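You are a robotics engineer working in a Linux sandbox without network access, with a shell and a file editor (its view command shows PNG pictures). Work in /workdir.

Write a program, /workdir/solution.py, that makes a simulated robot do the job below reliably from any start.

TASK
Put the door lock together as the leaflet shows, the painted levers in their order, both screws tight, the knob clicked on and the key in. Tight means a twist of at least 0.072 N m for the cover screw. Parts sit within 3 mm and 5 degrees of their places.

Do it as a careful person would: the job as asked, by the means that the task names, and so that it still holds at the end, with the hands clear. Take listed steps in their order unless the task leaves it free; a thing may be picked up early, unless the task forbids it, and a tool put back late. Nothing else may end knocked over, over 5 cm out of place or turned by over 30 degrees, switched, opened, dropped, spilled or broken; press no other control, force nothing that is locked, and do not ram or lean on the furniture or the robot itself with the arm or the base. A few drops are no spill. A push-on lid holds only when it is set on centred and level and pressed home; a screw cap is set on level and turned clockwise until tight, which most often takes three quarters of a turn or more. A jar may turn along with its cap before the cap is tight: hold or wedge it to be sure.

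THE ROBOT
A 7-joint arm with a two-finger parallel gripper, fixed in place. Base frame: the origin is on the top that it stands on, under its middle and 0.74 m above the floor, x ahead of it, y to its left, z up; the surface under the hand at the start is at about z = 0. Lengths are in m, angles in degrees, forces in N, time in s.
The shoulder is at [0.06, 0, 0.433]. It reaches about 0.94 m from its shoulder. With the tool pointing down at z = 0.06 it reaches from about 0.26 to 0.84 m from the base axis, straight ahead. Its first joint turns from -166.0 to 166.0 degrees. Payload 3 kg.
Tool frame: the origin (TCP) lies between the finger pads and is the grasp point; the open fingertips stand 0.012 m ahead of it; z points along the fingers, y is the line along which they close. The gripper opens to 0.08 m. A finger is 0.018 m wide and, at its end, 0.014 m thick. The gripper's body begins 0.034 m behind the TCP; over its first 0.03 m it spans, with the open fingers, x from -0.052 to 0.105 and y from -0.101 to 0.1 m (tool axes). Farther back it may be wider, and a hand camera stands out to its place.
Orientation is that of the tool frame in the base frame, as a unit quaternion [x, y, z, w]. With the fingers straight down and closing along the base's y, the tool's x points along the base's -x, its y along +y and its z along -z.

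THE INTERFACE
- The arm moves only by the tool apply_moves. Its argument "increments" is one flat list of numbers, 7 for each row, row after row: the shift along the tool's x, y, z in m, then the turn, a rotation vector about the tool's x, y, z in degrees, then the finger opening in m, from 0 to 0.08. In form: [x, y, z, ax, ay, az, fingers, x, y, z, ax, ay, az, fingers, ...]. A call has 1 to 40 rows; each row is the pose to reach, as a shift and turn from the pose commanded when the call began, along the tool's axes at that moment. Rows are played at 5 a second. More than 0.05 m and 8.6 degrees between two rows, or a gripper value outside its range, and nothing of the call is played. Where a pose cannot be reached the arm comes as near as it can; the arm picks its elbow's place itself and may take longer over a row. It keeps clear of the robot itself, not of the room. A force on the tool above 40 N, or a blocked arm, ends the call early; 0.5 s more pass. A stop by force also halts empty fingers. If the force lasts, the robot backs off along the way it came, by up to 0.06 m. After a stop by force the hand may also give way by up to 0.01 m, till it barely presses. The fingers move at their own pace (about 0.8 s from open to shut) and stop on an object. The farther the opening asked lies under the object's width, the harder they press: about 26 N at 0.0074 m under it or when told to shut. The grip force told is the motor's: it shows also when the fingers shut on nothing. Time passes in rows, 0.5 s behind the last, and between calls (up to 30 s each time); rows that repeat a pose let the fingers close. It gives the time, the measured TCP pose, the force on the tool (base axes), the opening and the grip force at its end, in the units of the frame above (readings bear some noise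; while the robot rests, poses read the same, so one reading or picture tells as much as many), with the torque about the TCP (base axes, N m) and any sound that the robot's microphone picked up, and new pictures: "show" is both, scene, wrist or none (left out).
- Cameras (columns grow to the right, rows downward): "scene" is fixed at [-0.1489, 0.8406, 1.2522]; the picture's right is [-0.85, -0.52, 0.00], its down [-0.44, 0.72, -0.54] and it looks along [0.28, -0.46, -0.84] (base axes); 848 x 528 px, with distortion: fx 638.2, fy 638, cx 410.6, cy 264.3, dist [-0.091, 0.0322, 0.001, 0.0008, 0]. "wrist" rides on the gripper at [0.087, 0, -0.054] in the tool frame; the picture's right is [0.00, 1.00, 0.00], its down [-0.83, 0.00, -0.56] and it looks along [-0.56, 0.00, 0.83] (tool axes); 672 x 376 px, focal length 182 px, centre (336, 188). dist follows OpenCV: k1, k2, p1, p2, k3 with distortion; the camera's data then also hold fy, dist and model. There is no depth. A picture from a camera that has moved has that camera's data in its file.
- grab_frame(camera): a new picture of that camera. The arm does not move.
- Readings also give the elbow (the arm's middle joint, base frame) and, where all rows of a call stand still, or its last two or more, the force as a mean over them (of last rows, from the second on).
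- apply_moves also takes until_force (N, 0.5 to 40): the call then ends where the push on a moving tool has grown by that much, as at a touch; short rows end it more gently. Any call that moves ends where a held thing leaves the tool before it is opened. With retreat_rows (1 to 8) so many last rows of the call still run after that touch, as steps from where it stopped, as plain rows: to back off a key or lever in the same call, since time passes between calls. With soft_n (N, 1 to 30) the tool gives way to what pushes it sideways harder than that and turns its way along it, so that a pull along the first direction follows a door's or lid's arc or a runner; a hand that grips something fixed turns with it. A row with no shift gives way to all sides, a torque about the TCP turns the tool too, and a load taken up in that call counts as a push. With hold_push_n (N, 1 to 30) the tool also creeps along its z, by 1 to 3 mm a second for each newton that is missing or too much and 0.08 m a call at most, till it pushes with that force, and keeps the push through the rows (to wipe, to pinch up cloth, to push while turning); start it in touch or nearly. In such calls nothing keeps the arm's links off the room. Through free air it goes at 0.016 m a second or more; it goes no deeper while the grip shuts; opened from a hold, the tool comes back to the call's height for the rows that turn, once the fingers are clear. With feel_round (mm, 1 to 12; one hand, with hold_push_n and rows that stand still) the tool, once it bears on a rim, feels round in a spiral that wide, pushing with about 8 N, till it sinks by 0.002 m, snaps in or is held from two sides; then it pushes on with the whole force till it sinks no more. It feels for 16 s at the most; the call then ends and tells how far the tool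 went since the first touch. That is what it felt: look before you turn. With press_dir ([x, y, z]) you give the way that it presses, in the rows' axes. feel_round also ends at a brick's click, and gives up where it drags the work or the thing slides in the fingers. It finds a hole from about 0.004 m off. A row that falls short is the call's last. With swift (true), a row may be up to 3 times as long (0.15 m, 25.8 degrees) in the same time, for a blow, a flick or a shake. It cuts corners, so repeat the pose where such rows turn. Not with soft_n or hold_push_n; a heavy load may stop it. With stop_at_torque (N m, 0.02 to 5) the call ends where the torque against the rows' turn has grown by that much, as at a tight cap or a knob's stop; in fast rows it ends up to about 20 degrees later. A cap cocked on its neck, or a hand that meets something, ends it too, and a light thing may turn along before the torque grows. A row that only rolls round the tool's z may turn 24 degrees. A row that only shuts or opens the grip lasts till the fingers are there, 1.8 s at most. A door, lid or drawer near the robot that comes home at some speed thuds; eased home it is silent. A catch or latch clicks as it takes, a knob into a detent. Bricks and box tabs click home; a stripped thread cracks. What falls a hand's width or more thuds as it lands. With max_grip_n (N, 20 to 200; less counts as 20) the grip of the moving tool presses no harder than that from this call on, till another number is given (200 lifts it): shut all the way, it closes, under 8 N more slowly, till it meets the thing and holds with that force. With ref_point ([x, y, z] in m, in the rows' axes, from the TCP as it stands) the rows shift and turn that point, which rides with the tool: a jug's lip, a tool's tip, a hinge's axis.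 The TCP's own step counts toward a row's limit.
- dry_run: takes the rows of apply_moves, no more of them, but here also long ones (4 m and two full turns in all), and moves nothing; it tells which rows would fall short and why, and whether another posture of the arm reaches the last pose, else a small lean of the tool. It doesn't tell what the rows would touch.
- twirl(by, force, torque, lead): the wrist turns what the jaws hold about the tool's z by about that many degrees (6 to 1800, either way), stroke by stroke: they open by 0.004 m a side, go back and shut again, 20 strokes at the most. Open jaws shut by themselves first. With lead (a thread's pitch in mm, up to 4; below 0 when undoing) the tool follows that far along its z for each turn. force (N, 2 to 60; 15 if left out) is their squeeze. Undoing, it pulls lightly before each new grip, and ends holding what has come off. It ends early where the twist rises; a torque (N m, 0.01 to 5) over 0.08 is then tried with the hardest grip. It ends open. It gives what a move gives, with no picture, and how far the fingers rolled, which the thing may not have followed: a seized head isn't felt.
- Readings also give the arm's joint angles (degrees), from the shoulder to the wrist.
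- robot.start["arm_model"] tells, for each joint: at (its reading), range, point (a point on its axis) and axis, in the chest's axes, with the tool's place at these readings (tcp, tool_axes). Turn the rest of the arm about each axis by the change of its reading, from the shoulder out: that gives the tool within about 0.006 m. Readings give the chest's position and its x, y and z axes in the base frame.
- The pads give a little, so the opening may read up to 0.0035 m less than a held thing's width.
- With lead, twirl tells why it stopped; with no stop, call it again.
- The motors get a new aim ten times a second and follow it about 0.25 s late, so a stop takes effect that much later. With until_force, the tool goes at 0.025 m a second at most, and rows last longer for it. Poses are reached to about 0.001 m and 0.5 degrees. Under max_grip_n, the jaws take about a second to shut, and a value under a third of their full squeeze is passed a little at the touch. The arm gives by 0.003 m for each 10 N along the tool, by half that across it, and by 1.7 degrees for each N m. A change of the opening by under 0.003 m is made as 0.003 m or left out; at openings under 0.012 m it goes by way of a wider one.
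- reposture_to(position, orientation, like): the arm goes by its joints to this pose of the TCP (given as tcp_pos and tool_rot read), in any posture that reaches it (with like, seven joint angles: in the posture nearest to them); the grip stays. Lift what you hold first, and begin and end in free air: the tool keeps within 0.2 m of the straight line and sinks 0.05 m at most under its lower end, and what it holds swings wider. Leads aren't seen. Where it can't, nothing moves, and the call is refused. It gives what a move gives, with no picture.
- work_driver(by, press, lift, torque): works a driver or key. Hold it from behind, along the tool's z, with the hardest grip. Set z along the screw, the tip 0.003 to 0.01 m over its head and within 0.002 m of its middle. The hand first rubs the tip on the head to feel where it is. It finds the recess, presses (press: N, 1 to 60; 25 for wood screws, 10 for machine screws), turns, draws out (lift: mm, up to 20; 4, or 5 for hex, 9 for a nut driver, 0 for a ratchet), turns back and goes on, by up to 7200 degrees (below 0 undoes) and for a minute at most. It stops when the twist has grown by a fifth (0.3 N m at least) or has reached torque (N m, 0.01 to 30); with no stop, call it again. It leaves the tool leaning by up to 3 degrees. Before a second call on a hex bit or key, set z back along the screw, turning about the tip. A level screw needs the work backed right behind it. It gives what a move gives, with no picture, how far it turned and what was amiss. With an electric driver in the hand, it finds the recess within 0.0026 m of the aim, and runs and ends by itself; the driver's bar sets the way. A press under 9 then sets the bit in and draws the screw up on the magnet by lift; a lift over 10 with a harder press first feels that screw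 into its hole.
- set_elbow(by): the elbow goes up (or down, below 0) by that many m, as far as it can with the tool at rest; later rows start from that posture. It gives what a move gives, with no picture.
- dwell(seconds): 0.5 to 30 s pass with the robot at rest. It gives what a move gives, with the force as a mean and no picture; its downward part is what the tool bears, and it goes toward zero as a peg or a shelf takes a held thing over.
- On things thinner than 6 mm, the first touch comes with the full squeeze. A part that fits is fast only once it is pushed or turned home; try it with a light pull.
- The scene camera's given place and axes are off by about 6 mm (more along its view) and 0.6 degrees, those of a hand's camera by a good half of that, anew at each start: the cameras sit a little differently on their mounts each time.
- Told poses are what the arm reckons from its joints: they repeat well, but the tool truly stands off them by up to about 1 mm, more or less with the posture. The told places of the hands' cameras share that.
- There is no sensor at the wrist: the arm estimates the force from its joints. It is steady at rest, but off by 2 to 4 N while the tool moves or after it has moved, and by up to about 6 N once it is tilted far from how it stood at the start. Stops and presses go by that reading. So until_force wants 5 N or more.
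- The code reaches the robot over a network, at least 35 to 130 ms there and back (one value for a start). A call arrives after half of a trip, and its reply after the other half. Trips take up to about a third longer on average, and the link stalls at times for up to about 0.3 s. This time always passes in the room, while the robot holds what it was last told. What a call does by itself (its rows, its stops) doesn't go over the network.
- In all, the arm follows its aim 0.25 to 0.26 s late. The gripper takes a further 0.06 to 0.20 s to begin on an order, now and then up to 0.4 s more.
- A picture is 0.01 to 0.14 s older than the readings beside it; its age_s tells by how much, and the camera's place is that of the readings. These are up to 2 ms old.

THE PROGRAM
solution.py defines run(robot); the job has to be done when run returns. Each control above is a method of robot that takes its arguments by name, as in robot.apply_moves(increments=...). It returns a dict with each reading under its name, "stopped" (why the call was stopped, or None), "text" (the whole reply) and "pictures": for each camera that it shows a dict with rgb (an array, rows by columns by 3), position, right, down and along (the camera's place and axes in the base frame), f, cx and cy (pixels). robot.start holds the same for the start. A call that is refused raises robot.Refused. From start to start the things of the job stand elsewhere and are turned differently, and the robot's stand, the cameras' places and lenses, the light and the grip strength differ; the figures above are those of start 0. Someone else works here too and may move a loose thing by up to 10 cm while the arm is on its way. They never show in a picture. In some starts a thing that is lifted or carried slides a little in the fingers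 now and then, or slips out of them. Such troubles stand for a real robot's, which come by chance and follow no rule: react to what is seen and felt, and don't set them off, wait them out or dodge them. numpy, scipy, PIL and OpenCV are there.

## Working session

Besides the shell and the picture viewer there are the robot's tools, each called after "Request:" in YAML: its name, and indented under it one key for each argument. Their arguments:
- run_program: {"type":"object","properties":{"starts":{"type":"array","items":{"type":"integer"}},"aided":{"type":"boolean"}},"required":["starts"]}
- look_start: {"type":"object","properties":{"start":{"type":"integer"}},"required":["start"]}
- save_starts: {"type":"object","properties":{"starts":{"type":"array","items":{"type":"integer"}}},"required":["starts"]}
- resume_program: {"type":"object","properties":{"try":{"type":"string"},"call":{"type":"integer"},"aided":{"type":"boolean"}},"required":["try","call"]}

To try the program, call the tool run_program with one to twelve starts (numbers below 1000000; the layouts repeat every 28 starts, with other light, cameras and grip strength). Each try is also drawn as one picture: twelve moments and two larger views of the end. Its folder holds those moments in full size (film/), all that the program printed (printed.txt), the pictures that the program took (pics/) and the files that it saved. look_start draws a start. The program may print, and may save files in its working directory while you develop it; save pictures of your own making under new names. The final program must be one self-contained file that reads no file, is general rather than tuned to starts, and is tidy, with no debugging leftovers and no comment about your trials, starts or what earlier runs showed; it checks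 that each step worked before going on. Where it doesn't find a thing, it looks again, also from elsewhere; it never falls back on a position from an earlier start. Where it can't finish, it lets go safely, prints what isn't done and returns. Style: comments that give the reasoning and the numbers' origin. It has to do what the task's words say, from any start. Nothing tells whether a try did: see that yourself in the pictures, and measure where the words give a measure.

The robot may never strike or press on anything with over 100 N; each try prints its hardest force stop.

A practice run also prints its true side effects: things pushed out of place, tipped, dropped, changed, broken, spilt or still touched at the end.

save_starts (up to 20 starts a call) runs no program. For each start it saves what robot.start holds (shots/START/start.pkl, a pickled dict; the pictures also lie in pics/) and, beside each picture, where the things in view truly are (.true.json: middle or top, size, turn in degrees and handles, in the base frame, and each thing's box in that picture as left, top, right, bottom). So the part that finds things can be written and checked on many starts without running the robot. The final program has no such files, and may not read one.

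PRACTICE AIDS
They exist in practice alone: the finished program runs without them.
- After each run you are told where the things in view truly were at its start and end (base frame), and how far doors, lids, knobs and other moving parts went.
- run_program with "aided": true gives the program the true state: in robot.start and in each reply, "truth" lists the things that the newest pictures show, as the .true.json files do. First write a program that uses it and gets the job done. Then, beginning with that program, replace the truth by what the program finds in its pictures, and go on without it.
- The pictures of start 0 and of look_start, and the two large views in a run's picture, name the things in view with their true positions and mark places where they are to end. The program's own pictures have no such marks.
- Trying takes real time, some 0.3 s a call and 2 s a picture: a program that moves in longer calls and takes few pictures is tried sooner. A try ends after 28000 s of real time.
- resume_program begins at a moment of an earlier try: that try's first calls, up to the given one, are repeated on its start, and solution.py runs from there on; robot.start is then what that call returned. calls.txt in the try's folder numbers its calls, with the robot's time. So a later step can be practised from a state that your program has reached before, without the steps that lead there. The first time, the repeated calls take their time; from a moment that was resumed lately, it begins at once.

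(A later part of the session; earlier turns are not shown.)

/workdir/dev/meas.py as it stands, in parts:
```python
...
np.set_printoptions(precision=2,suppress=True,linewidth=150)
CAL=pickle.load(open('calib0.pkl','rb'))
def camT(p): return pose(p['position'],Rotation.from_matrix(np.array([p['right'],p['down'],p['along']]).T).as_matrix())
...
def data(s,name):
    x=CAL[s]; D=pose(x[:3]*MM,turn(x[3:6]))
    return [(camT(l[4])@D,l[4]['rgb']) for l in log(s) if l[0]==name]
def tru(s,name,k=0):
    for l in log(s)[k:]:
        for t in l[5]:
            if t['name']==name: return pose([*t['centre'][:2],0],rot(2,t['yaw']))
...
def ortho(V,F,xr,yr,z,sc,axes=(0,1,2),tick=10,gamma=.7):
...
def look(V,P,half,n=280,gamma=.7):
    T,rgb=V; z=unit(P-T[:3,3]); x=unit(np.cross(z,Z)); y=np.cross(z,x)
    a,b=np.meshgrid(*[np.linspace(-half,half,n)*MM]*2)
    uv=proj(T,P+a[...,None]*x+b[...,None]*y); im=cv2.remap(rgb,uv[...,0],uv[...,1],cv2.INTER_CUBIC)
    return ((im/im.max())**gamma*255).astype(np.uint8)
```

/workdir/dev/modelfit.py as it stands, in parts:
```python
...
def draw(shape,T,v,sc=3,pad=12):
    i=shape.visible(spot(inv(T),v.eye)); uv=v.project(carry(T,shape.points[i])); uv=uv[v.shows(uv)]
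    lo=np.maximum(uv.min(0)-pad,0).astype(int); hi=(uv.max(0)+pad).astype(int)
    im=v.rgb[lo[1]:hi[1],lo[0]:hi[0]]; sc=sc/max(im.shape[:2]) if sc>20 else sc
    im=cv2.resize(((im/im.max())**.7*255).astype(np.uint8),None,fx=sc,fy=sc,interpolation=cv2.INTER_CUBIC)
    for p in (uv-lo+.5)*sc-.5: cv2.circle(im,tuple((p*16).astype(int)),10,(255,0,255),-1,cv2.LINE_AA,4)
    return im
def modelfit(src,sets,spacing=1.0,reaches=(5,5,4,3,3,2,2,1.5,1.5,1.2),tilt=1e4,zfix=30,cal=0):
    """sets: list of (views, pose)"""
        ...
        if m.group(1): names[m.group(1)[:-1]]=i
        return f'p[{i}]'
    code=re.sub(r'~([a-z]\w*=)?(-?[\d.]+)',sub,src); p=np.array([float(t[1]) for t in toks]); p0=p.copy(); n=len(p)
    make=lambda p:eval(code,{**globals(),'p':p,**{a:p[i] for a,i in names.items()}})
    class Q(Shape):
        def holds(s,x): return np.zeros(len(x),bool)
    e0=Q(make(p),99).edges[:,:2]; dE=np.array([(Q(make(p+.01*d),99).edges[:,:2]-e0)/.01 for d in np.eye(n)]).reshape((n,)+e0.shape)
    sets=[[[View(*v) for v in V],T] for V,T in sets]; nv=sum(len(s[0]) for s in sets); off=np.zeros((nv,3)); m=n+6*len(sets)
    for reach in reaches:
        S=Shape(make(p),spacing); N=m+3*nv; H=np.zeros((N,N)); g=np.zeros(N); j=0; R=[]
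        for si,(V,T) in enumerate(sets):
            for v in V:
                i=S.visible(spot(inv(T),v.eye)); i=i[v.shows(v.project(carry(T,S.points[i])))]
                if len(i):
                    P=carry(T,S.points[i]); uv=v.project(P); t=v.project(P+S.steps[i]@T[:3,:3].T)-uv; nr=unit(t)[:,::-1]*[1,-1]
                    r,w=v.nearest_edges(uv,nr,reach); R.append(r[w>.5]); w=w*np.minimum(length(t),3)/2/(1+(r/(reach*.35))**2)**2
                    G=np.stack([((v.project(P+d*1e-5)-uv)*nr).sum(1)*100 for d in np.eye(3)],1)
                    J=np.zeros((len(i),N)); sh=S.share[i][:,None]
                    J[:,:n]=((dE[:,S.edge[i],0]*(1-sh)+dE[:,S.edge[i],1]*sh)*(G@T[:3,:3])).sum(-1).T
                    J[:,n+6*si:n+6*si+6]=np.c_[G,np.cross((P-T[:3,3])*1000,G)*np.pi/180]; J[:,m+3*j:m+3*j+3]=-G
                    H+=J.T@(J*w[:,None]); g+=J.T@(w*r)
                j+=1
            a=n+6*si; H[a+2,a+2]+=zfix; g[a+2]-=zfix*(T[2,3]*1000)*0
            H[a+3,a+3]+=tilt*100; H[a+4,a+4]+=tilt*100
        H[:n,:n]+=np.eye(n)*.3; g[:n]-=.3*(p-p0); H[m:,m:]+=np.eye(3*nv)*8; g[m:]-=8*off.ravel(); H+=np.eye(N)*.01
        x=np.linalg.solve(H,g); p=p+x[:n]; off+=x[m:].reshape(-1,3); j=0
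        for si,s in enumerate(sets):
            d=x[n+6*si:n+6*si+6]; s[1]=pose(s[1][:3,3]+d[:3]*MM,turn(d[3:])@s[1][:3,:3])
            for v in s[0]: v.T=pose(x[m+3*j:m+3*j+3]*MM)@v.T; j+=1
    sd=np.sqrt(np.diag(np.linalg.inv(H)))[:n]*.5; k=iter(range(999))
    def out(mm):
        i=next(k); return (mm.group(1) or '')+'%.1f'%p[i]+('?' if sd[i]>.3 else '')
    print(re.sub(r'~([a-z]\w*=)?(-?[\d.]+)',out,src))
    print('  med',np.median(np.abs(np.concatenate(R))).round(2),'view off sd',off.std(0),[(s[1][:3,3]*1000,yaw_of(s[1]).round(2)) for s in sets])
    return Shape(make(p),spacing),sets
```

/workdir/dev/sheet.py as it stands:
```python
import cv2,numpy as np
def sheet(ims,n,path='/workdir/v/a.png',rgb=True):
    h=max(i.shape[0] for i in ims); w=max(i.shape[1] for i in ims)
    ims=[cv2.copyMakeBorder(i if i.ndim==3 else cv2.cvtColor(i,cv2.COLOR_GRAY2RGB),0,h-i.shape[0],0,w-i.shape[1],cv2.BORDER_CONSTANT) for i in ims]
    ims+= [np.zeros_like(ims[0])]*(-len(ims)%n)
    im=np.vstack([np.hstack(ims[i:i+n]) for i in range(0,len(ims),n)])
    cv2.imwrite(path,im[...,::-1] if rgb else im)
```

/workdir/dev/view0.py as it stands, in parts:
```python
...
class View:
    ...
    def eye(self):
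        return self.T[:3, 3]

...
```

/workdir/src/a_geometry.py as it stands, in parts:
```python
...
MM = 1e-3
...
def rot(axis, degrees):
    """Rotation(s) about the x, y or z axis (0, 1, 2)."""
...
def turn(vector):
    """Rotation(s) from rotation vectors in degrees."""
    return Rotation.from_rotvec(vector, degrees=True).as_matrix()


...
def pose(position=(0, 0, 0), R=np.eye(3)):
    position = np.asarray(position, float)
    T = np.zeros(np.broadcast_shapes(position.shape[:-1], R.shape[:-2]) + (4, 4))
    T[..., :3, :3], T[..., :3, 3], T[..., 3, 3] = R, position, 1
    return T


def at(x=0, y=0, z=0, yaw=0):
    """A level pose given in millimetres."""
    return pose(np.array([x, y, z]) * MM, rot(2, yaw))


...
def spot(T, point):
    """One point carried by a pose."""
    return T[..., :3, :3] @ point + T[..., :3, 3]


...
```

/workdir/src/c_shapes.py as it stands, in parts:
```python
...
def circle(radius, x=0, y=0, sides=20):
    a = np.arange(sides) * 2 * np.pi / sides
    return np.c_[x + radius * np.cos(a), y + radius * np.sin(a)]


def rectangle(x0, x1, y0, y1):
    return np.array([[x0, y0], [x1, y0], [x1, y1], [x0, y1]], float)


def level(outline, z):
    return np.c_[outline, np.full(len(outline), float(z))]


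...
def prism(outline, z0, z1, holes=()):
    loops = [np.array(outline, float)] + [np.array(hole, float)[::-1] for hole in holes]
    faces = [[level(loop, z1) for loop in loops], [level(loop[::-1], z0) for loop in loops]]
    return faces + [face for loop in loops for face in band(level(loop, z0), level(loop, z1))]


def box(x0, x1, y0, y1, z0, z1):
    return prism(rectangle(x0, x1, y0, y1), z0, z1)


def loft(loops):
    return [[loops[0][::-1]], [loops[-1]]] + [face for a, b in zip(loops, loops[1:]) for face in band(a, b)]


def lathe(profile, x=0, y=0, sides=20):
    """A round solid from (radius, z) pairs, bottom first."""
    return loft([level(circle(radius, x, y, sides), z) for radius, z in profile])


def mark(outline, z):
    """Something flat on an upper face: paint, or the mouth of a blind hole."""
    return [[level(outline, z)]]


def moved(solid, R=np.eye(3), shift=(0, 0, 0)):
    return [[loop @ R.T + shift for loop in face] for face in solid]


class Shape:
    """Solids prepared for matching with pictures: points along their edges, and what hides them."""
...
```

View /workdir/v/a.png

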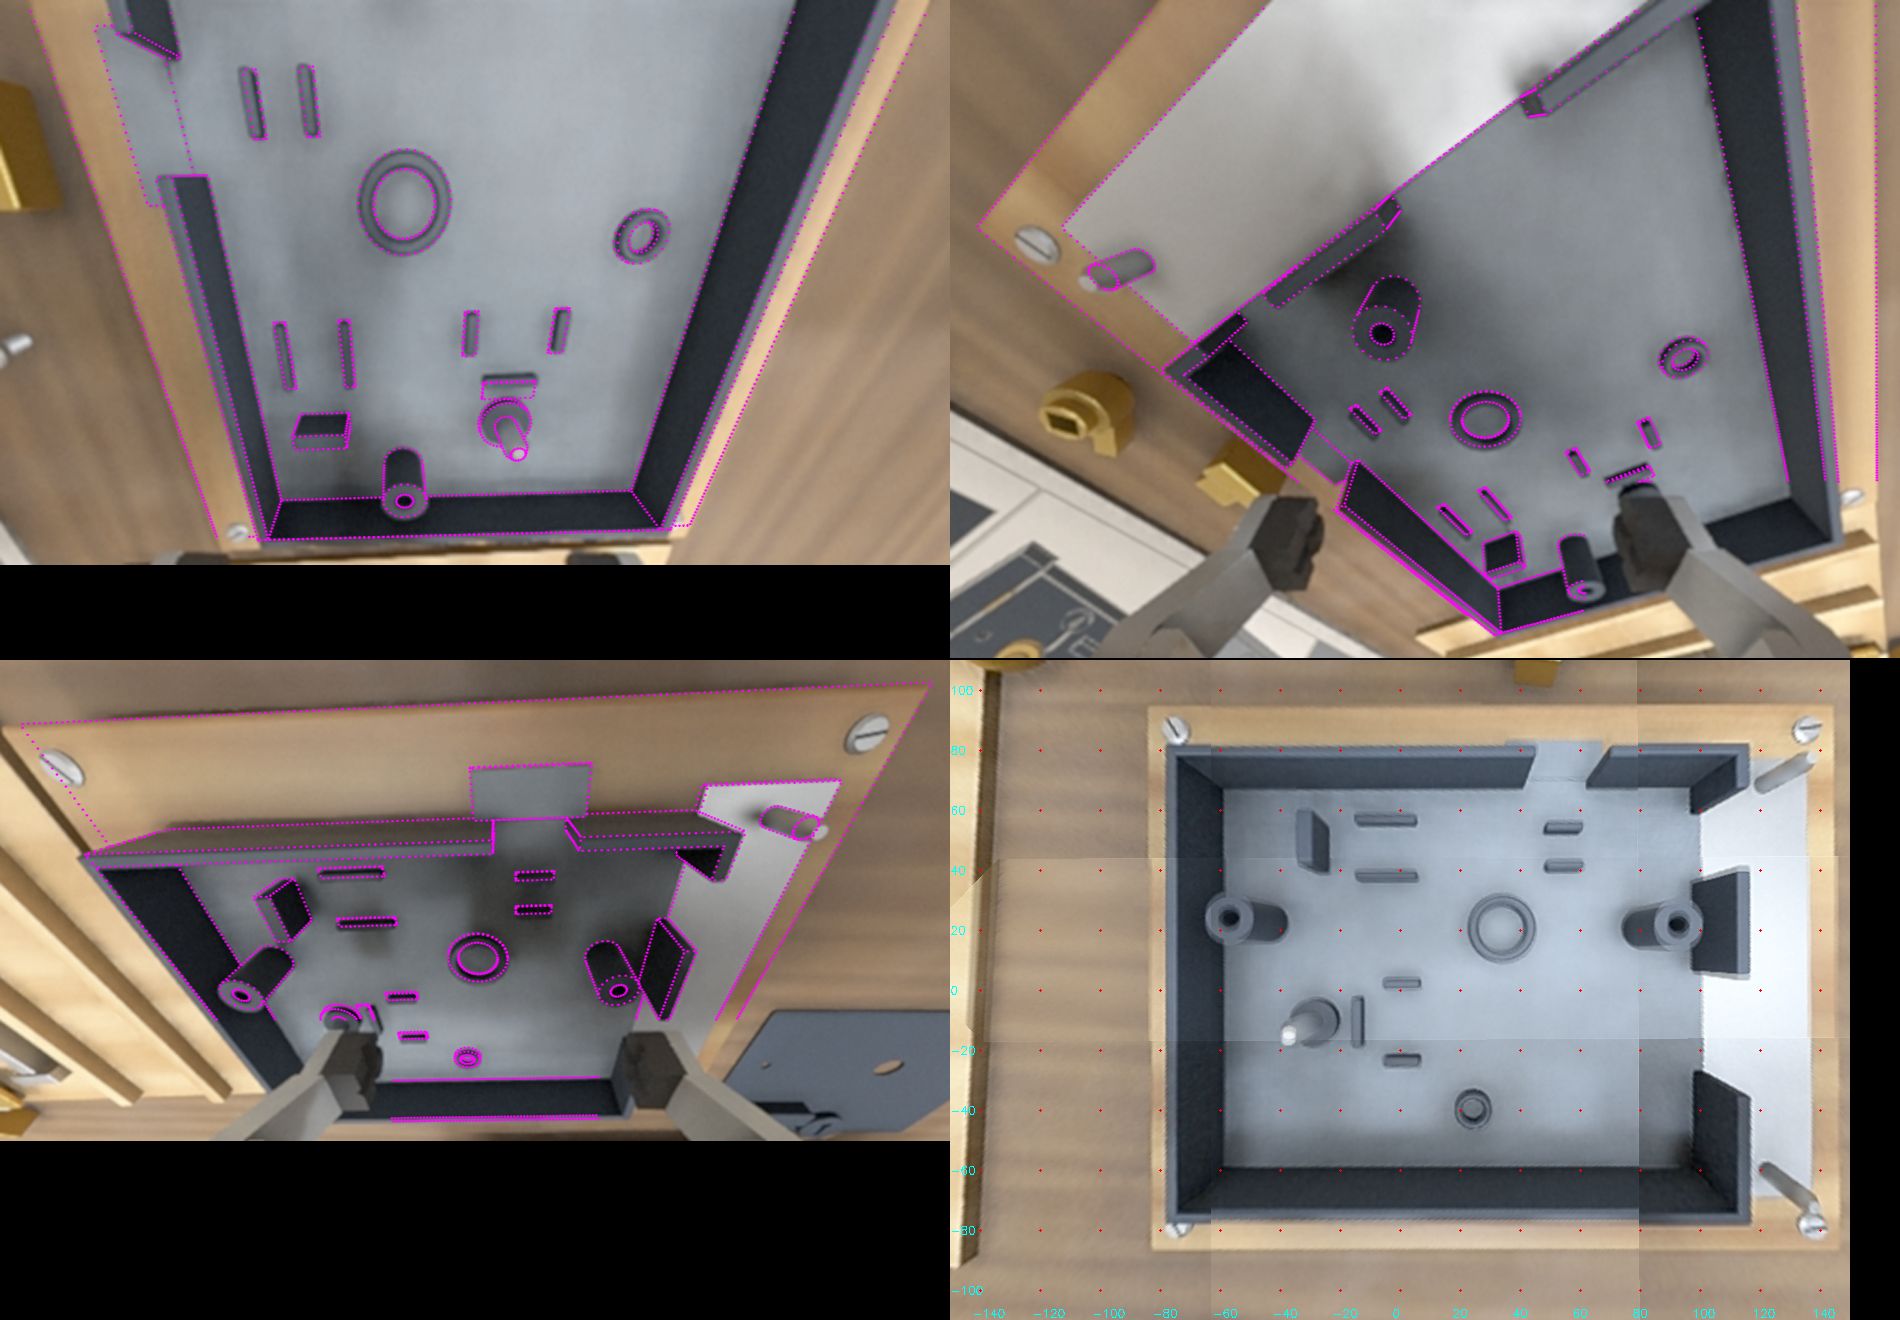

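```bash
cd /workdir/dev; python3 - <<'EOF'
s=open('modelfit.py').read()
s=s.replace("N=m+3*nv;","N=m+3*nv+6*len(sets); mc=m+3*nv;")
s=s.replace("                    H+=J.T","                    if cal: J[:,mc+6*si:mc+6*si+6]=-np.c_[G@v.T[:3,:3],np.cross((P-v.eye)*1000,G)@v.T[:3,:3]*np.pi/180]\n                    H+=J.T")
s=s.replace("H[m:,m:]+=np.eye(3*nv)*8; g[m:]-=8*off.ravel()","H[m:mc,m:mc]+=np.eye(3*nv)*8; g[m:mc]-=8*off.ravel()").replace("x[m:].reshape","x[m:mc].reshape")
s=s.replace("@v.T; j+=1","@v.T@pose(c[:3]*MM,turn(c[3:])); j+=1").replace("            for v in s[0]:","            c=x[mc+6*si:mc+6*si+6]; cs[si]+=c\n            for v in s[0]:")
s=s.replace("    for reach in reaches:","    cs=np.zeros((len(sets),6))\n    for reach in reaches:").replace("    return Shape(make","    if cal: print('  cal',cs); modelfit.cs=cs\n    return Shape(make")
s=s.replace("*1000)*0","*1000-z0[si])").replace("    for reach in","    z0=[s[1][2,3]*1000 for s in sets]\n    for reach in")
open('modelfit.py','w').write(s)
EOF
cat > fit1.py <<'EOF'
from modelfit import *
src='''[box(~-105,~124,~-91,~91,0,~b=20),
box(~x0=-83,~x1=77,~y0=-65,~y1=65,b,~f=23.6),
box(x0,~xi=-80,y0,y1,f,~t=44), box(xi,x1,y0,~yi=-62,f,t), box(xi,~19,~yj=62,y1,f,t), box(~39.5,x1,yj,y1,f,t),
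box(~xj=74,x1,yi,~-30.5,f,t), box(xj,x1,~1.5,~30.5,f,t), box(xj,x1,~52.5,yj,f,t),
box(x1,~112,~-71,~71,b,f), box(~13,~45,y1,~77,b,f),
prism(circle(~11,~fx=11,~fy=15.5),f,~25.5,[circle(~7.5,fx,fy)]),
prism(circle(~6,~kx=2,~ky=-42.5),f,~27,[circle(~3.5,kx,ky)]),
prism(circle(~pr=6.5,~ax=-65,~ay=17.4),f,~pt=44,[circle(~hr=2.5,ax,ay)]),
prism(circle(pr,~bx=57,~by=15.6),f,pt,[circle(hr,bx,by)]),
lathe([(~lr=7.5,f),(lr,~lz=29)],~lx=-50,~ly=-14.4), lathe([(~qr=3.2,lz),(qr,~41),(~2,~43.4)],lx,ly),
box(~dx0=-27.3,~dx1=-15,~-4,~-1,f,~dz=26), box(dx0,dx1,~-28,~-25,f,dz), box(~-37,~-34,~-22.4,~-6.4,f,~26),
box(~sx0=-36,~sx1=-16,~31.1,~34.2,f,~sz=25.5), box(sx0,sx1,~49,~52,f,sz), box(~-49,~-45,~33.5,~49.5,f,~38),
box(~gx0=25.3,~gx1=37.1,~34,~37,f,~gz=25.5), box(gx0,gx1,~46,~49,f,gz),
lathe([(~er=3,f),(er,~ez=38),(~es=2,~et=40)],~ex=97.7,~62.5), lathe([(er,f),(er,ez),(es,et)],ex,~-63.5)]'''
S,sets=modelfit(src,[(data(0,'case'),at(316.7,182,0,-90.21)),(data(14,'case'),at(500,-60,0,-45)@at(22,4.5,0,-.2))],1.5,cal=1,reaches=(5,4,3,3,2,2,1.5,1.5,1.2,1.2,1.2))
for s,c in zip((0,14),modelfit.cs): CAL[s]=CAL[s]+c
pickle.dump(CAL,open('calib1.pkl','wb'))
EOF
python3 -W ignore fit1.py; sed -i 's/calib0.pkl/calib1.pkl/' meas.py
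cat > fit2.py <<'EOF'
from modelfit import *
o=[]
def go(src,s,n,F=None,ks=(4,10),off=np.eye(4),**kw):
    print(n); S,sets=modelfit(src,[(data(s,n),(tru(s,n) if F is None else F)@off)],**kw)
    for k in ks: o.append(draw(S,sets[0][1],sets[0][0][k],380))
go('[box(~-62,~h=24,~-9.5,~9.5,0,~t=4),box(h,~62,~-15,~15,0,~19),lathe([(~r=3,t),(r,~16),(~1.8,~18.5)],~-3,~0)]',19,'deadbolt',cal=1)
go('[box(~-50.5,~a=-43,~-12,~10,0,~17),box(a,~b=12,~-2,~6,0,~14),moved(prism([(b,0),(~c=50.5,0),(c,~2),(~37,~t=17),(b,t)],~-12,~8),rot(0,90))]',14,'latch bolt')
go('[lathe([(~a=7,0),(a,~b=3)]),lathe([(~c=9.5,b),(c,~d=17)]),prism(circle(~6.8),d,~22.5,[rectangle(-~e=4.5,e,-e,e)]),box(~-10,~-3,4,~21,~4,~15)]',14,'follower',off=at(0,-5))
go('[box(-~a=14,a,~b=2,~12.5,0,~19),box(-~c=9,c,~d=-3,b,0,~t=14),box(-~e=8,e,~-12.5,d,0,t)]',16,'snib',ks=(2,6),reaches=(9,9,7,7,5,5,4,3,3,2,2,1.5,1.5),cal=1)
go('[lathe([(~a=20,0),(a,~7.5),(~17,~t=10)]),mark(circle(~6),t)]',16,'knob rose',reaches=(9,9,7,7,5,5,4,3,3,2,2,1.5,1.5),cal=1)
go('[lathe([(~a=10,0),(a,~b=24)]),loft([level(circle(1)*[p_,q_],z_) for p_,q_,z_ in ((~20,~13,b),(~26,~16.5,~28),(~27,~16.6,~38),(~24,~14,~43),(~17,~9.5,~46.5),(~3,~2,~48))])]',14,'knob',F=tru(14,'oval door knob'),ks=(2,3))
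go('[box(~a=-15.5,~b=15.5,-~c=71,c,~d=21,~24),box(~e=12.5,b,-c,c,0,d),box(a,e,-c,-~g=56,0,d),box(a,e,g,c,0,d)]',23,'bolt keep',ks=(9,12),cal=1)
go('[lathe([(~a=2.4,0),(a,~b=12)]),lathe([(~c=4.4,b),(c,~14.5),(~3,~16)])]',23,'screw',F=at(285,-685))
go('[moved(prism(circle(~13,0,~65),-~t=2.2,t,[circle(~6,0,~65)]),rot(2,90)@rot(0,90)),lathe([(~r=2.8,~h=18),(r,53)]),box(~-49.5,~-41.5,~-7.5,~.5,h,~61),box(~-110,~20,~-25,~15,0,h),mark(circle(~2.5,~-75,~-3),h),mark(circle(~2.5,~-97,~-3),h),mark(rectangle(~-2,~2,~-14,-3),h)]',14,'door key',off=at(0,.5),ks=(1,2,4,7),reaches=(9,9,7,7,5,5,4,3,3,2,2,1.5,1.5))
o.append(ortho(data(14,'lock cover')[:3],tru(14,'lock cover'),(-90,90),(-75,75),2,2.1,tick=20))
o.append(ortho(data(14,'lock cover')[:3],tru(14,'lock cover'),(-70,25),(-65,10),8,4))
o+=[look(data(14,'lock cover')[k],spot(tru(14,'lock cover'),np.array([-.02,-.035,0])),45,380) for k in (10,12)]
o.append(cv2.resize(data(14,'lock cover')[0][1][225:320,195:290],None,fx=4,fy=4,interpolation=cv2.INTER_CUBIC))
sheet(o,5)
EOF
python3 -W ignore fit2.py
```

```text
[box(-107.3,124.6,-92.0,91.3,0,b=21.2),
box(x0=-82.7,x1=76.9,y0=-65.2,y1=64.3,b,f=25.0),
box(x0,xi=-79.6,y0,y1,f,t=44.5), box(xi,x1,y0,yi=-62.1,f,t), box(xi,18.7,yj=61.2,y1,f,t), box(39.5,x1,yj,y1,f,t),
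box(xj=73.3,x1,yi,-30.3,f,t), box(xj,x1,1.5,30.7,f,t), box(xj,x1,52.5,yj,f,t),
box(x1,112.1,-70.5,70.9,b,f), box(13.2,44.9,y1,77.4,b,f),
prism(circle(11.0,fx=11.1,fy=15.6),f,25.2,[circle(7.4,fx,fy)]),
prism(circle(6.0,kx=2.1,ky=-42.5),f,28.1,[circle(3.5,kx,ky)]),
prism(circle(pr=6.5,ax=-65.0,ay=17.6),f,pt=44.9,[circle(hr=3.0,ax,ay)]),
prism(circle(pr,bx=57.1,by=15.6),f,pt,[circle(hr,bx,by)]),
lathe([(lr=7.5,f),(lr,lz=28.8)],lx=-48.9,ly=-14.4), lathe([(qr=3.5,lz),(qr,42.0),(1.9,44.7)],lx,ly),
box(dx0=-26.8,dx1=-15.1,-3.9,-0.5,f,dz=25.8), box(dx0,dx1,-28.4,-25.0,f,dz), box(-36.9,-33.6,-22.3,-6.5,f,25.2),
box(sx0=-35.8,sx1=-16.1,31.2,34.1,f,sz=25.2), box(sx0,sx1,49.0,52.0,f,sz), box(-49.7,-45.0,34.0,49.1,f,38.5),
box(gx0=25.3,gx1=36.9,34.1,37.1,f,gz=25.2), box(gx0,gx1,46.2,49.0,f,gz),
lathe([(er=3.0,f),(er,ez=37.9),(es=1.6,et=40.5)],ex=98.0,62.5), lathe([(er,f),(er,ez),(es,et)],ex,-63.4)]
  med 0.24 view off sd [0.14 0.19 0.15] [(array([316.57, 181.81,  -0.05]), np.float64(-89.99)), (array([519.19, -72.21,  -0.04]), np.float64(-45.13))]
  cal [[-0.71  0.65 -0.49  0.33  0.19 -0.12]
 [ 0.26  0.19 -0.89  0.05 -0.26  0.1 ]]
deadbolt
[box(-62.3?,h=25.4?,-9.7?,9.7?,0,t=0.1),box(h,60.6?,-14.4?,14.4?,0,13.1),lathe([(r=2.9,t),(r,13.6),(1.6,15.6)],-2.7?,0.0?)]
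  med 0.16 view off sd [0.22 0.23 0.21] [(array([ 98.06, 382.14,   0.14]), np.float64(27.14))]
  cal [[ 0.12 -1.59  2.33  0.06 -0.23  0.05]]
latch bolt
[box(-50.8?,a=-43.4?,-11.9?,10.6?,0,14.6),box(a,b=12.7?,-1.9?,5.6?,0,12.5),moved(prism([(b,0),(c=49.7?,0),(c,2.8),(37.8?,t=16.8),(b,t)],-11.9?,8.3?),rot(0,90))]
  med 0.17 view off sd [0.15 0.14 0.11] [(array([ 297.03, -112.39,   -0.02]), np.float64(178.11))]
follower
[lathe([(a=5.2,0),(a,b=4.1)]),lathe([(c=9.9,b),(c,d=16.3)]),prism(circle(6.7),d,21.9,[rectangle(-e=4.3,e,-e,e)]),box(-9.0,-2.2,4,20.4,4.1,14.6)]
  med 0.25 view off sd [0.11 0.16 0.12] [(array([ 355.65, -184.81,    0.02]), np.float64(-154.06))]
snib
[box(-a=13.4,a,b=2.3?,12.1?,0,18.1),box(-c=9.2,c,d=-3.2?,b,0,t=13.3),box(-e=7.8,e,-12.2?,d,0,t)]
  med 0.27 view off sd [0.25 0.19 0.12] [(array([116.28, 283.23,  -0.09]), np.float64(-149.34))]
  cal [[-2.31 -1.22 -1.93 -0.88 -0.44  0.02]]
knob rose
[lathe([(a=19.8,0),(a,3.3),(17.3,t=10.5)]),mark(circle(6.1),t)]
  med 0.49 view off sd [0.21 0.2  0.13] [(array([268.67, 657.1 ,  -0.03]), np.float64(-144.08))]
  cal [[-2.75 -1.72 -2.12 -1.57 -0.52  0.9 ]]
knob
[lathe([(a=11.0,0),(a,b=25.9?)]),loft([level(circle(1)*[p_,q_],z_) for p_,q_,z_ in ((20.0?,11.6?,b),(25.9,16.1,29.9),(27.0,16.5,40.4),(24.5?,13.4?,43.2?),(18.1,11.3,47.5),(3.0?,2.0?,48.0?))])]
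  med 0.21 view off sd [0.07 0.18 0.12] [(array([ 157.45, -186.  ,    0.04]), np.float64(-49.57))]
bolt keep
[box(a=-15.3?,b=15.2?,-c=70.7,c,d=22.8,22.8),box(e=12.6?,b,-c,c,0,d),box(a,e,-c,-g=54.9,0,d),box(a,e,g,c,0,d)]
  med 0.18 view off sd [0.11 0.18 0.15] [(array([ 264.01, -640.31,   -0.04]), np.float64(-92.45))]
  cal [[ 0.48 -0.02  0.46  0.08 -0.33  0.14]]
screw
[lathe([(a=2.3,0),(a,b=10.8)]),lathe([(c=3.8,b),(c,15.2),(3.3,16.1)])]
  med 0.44 view off sd [0.13 0.19 0.13] [(array([ 284.97, -684.7 ,    0.08]), np.float64(7.84))]
door key
[moved(prism(circle(13.0,0,64.4),-t=2.1,t,[circle(5.6,0,67.1)]),rot(2,90)@rot(0,90)),lathe([(r=3.0,h=21.9),(r,53)]),box(-48.9,-41.4,-7.5,-0.1,h,59.8),box(-108.0,23.0,-24.0,16.0,0,h),mark(circle(3.1?,-78.1?,-4.6),h),mark(circle(6.4,-91.5,-4.6),h),mark(rectangle(-0.3,-0.2,-13.8?,-3),h)]
  med 0.19 view off sd [0.16 0.27 0.14] [(array([ 734.46, -303.95,    0.35]), np.float64(-68.83))]
```

View /workdir/v/a.png

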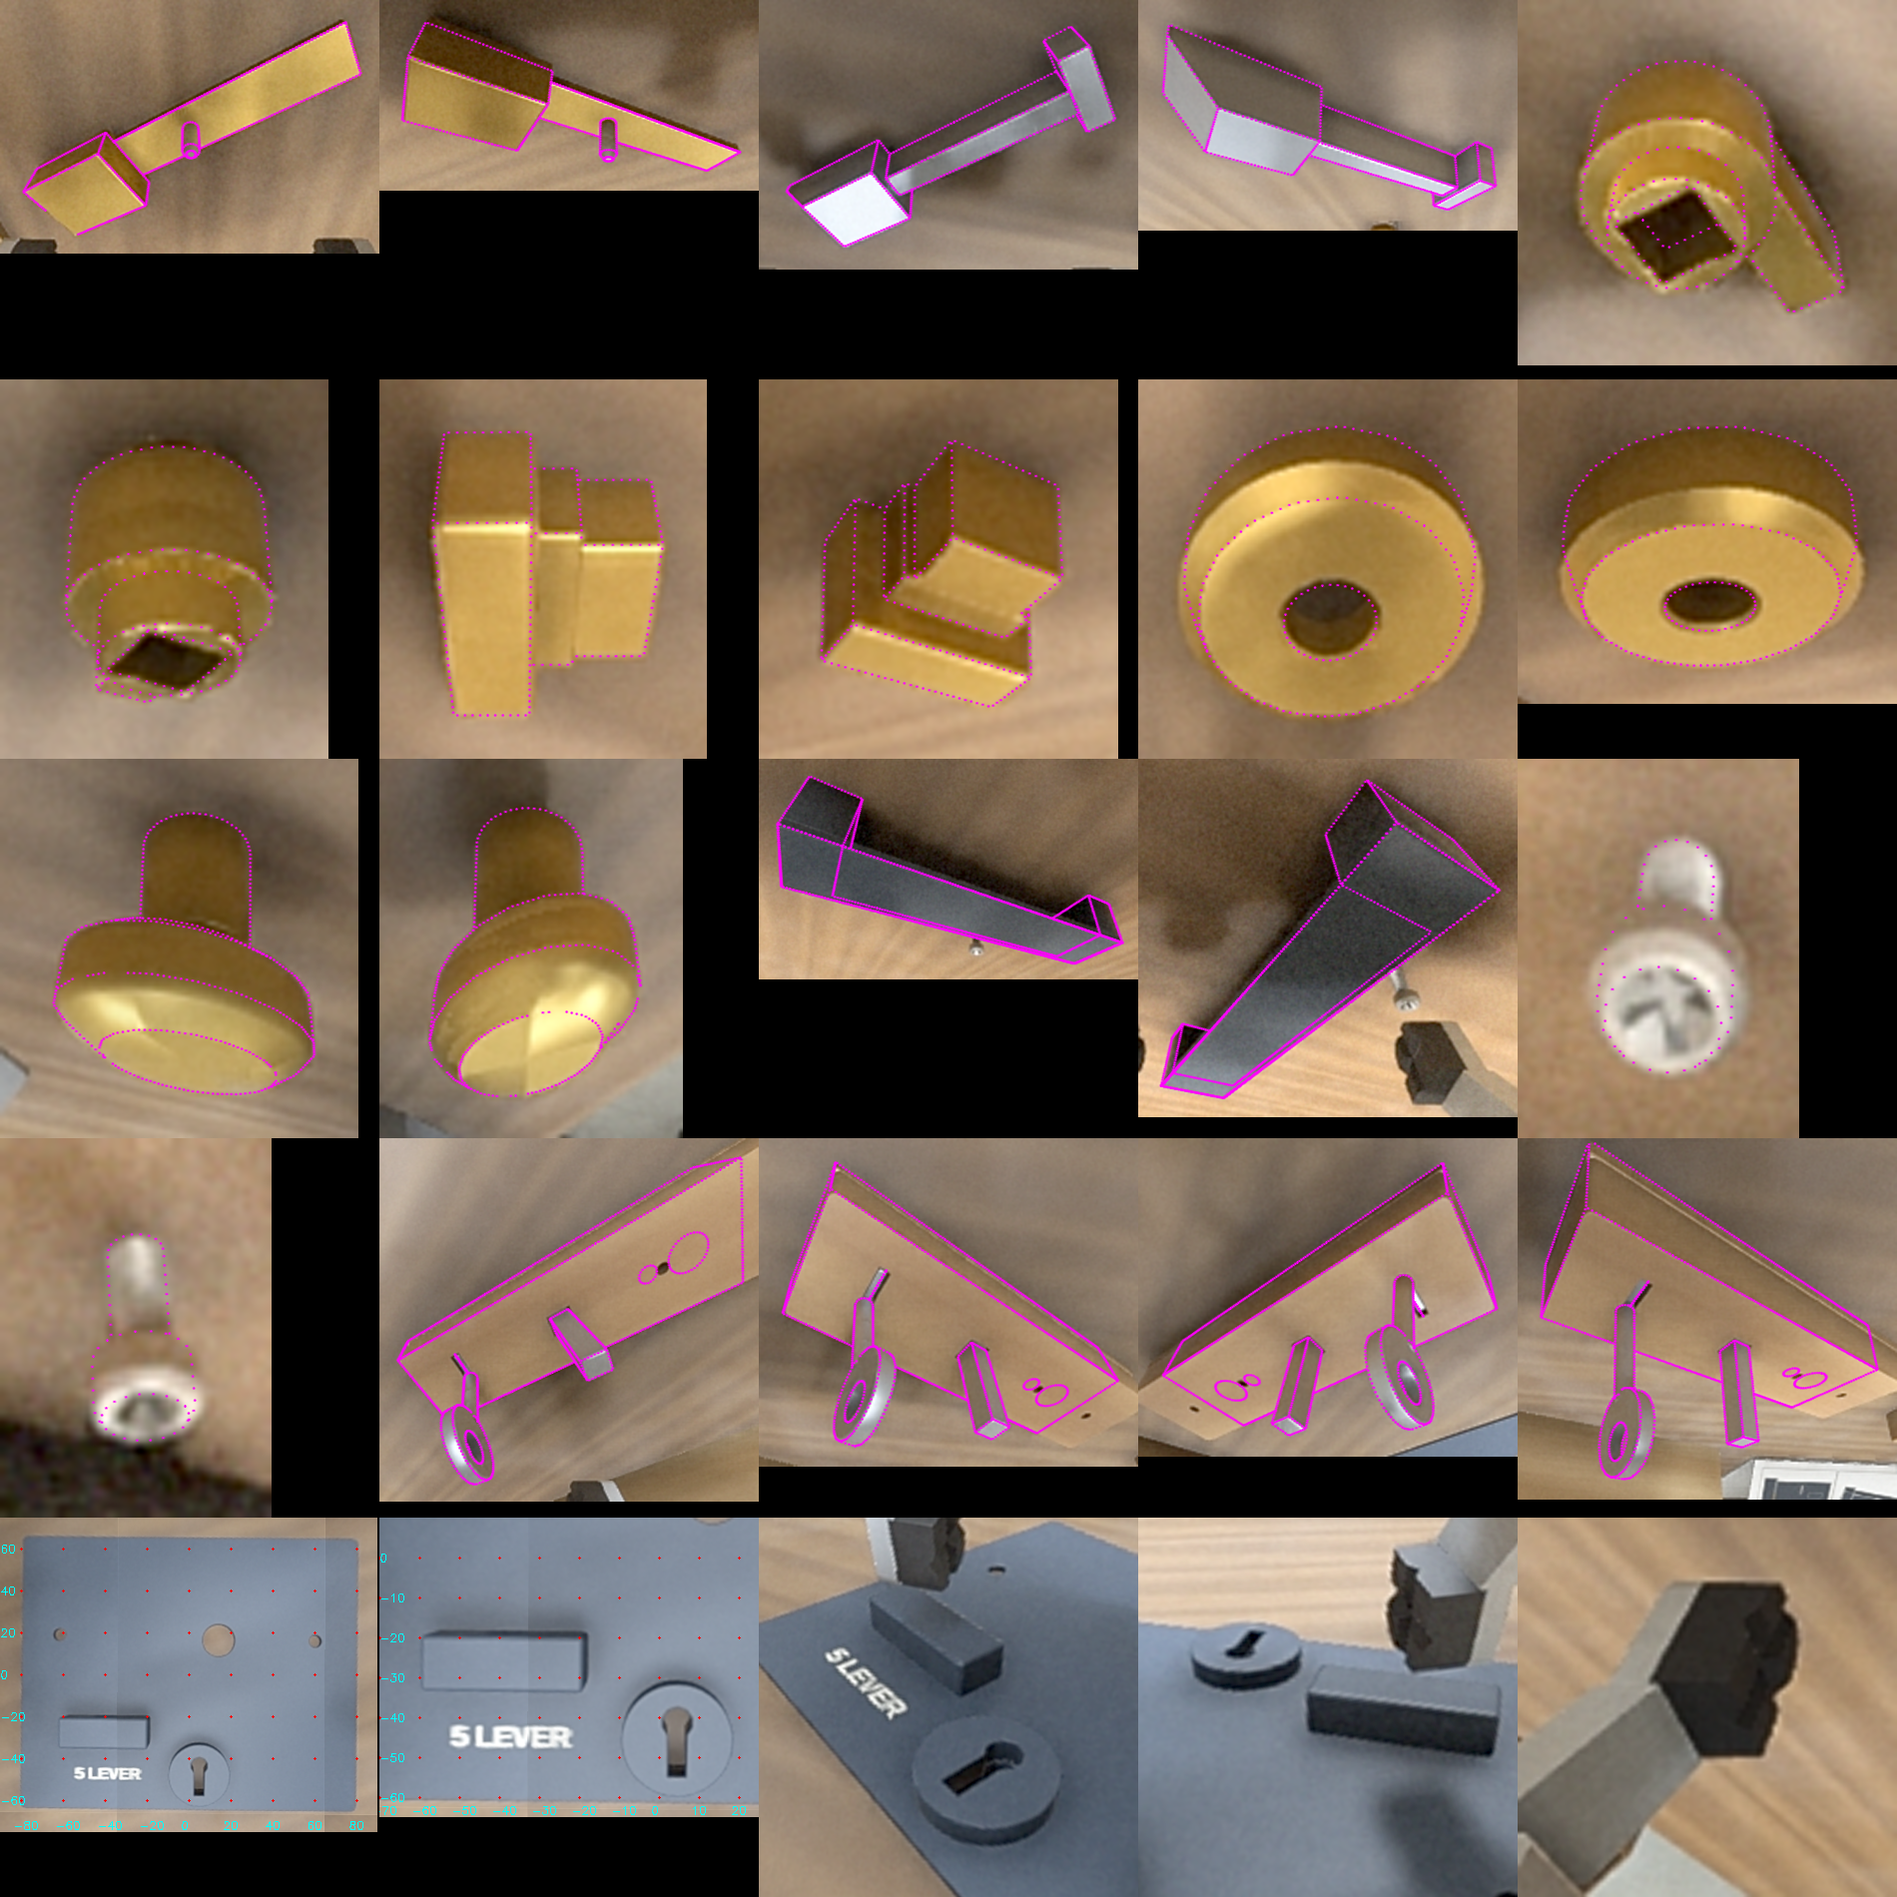

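```bash
cd /workdir; ls; ls src dev; wc -l src/* dev/*.py
```

```text
dev
pics
runs
shots
solution.py
src
start0
v
dev:
__pycache__
base0.py
calib0.pkl
calib0.py
calib1.pkl
cam.py
collect_main.py
fit1.py
fit2.py
kin.py
meas.py
modelfit.py
sheet.py
view0.py

src:
a_geometry.py
b_kinematics.py
c_shapes.py
e_view.py
  116 src/a_geometry.py
  165 src/b_kinematics.py
  120 src/c_shapes.py
   51 src/e_view.py
   22 dev/base0.py
   34 dev/calib0.py
   30 dev/cam.py
   64 dev/collect_main.py
   18 dev/fit1.py
   19 dev/fit2.py
   50 dev/kin.py
   37 dev/meas.py
   55 dev/modelfit.py
    7 dev/sheet.py
   51 dev/view0.py
  839 total
```

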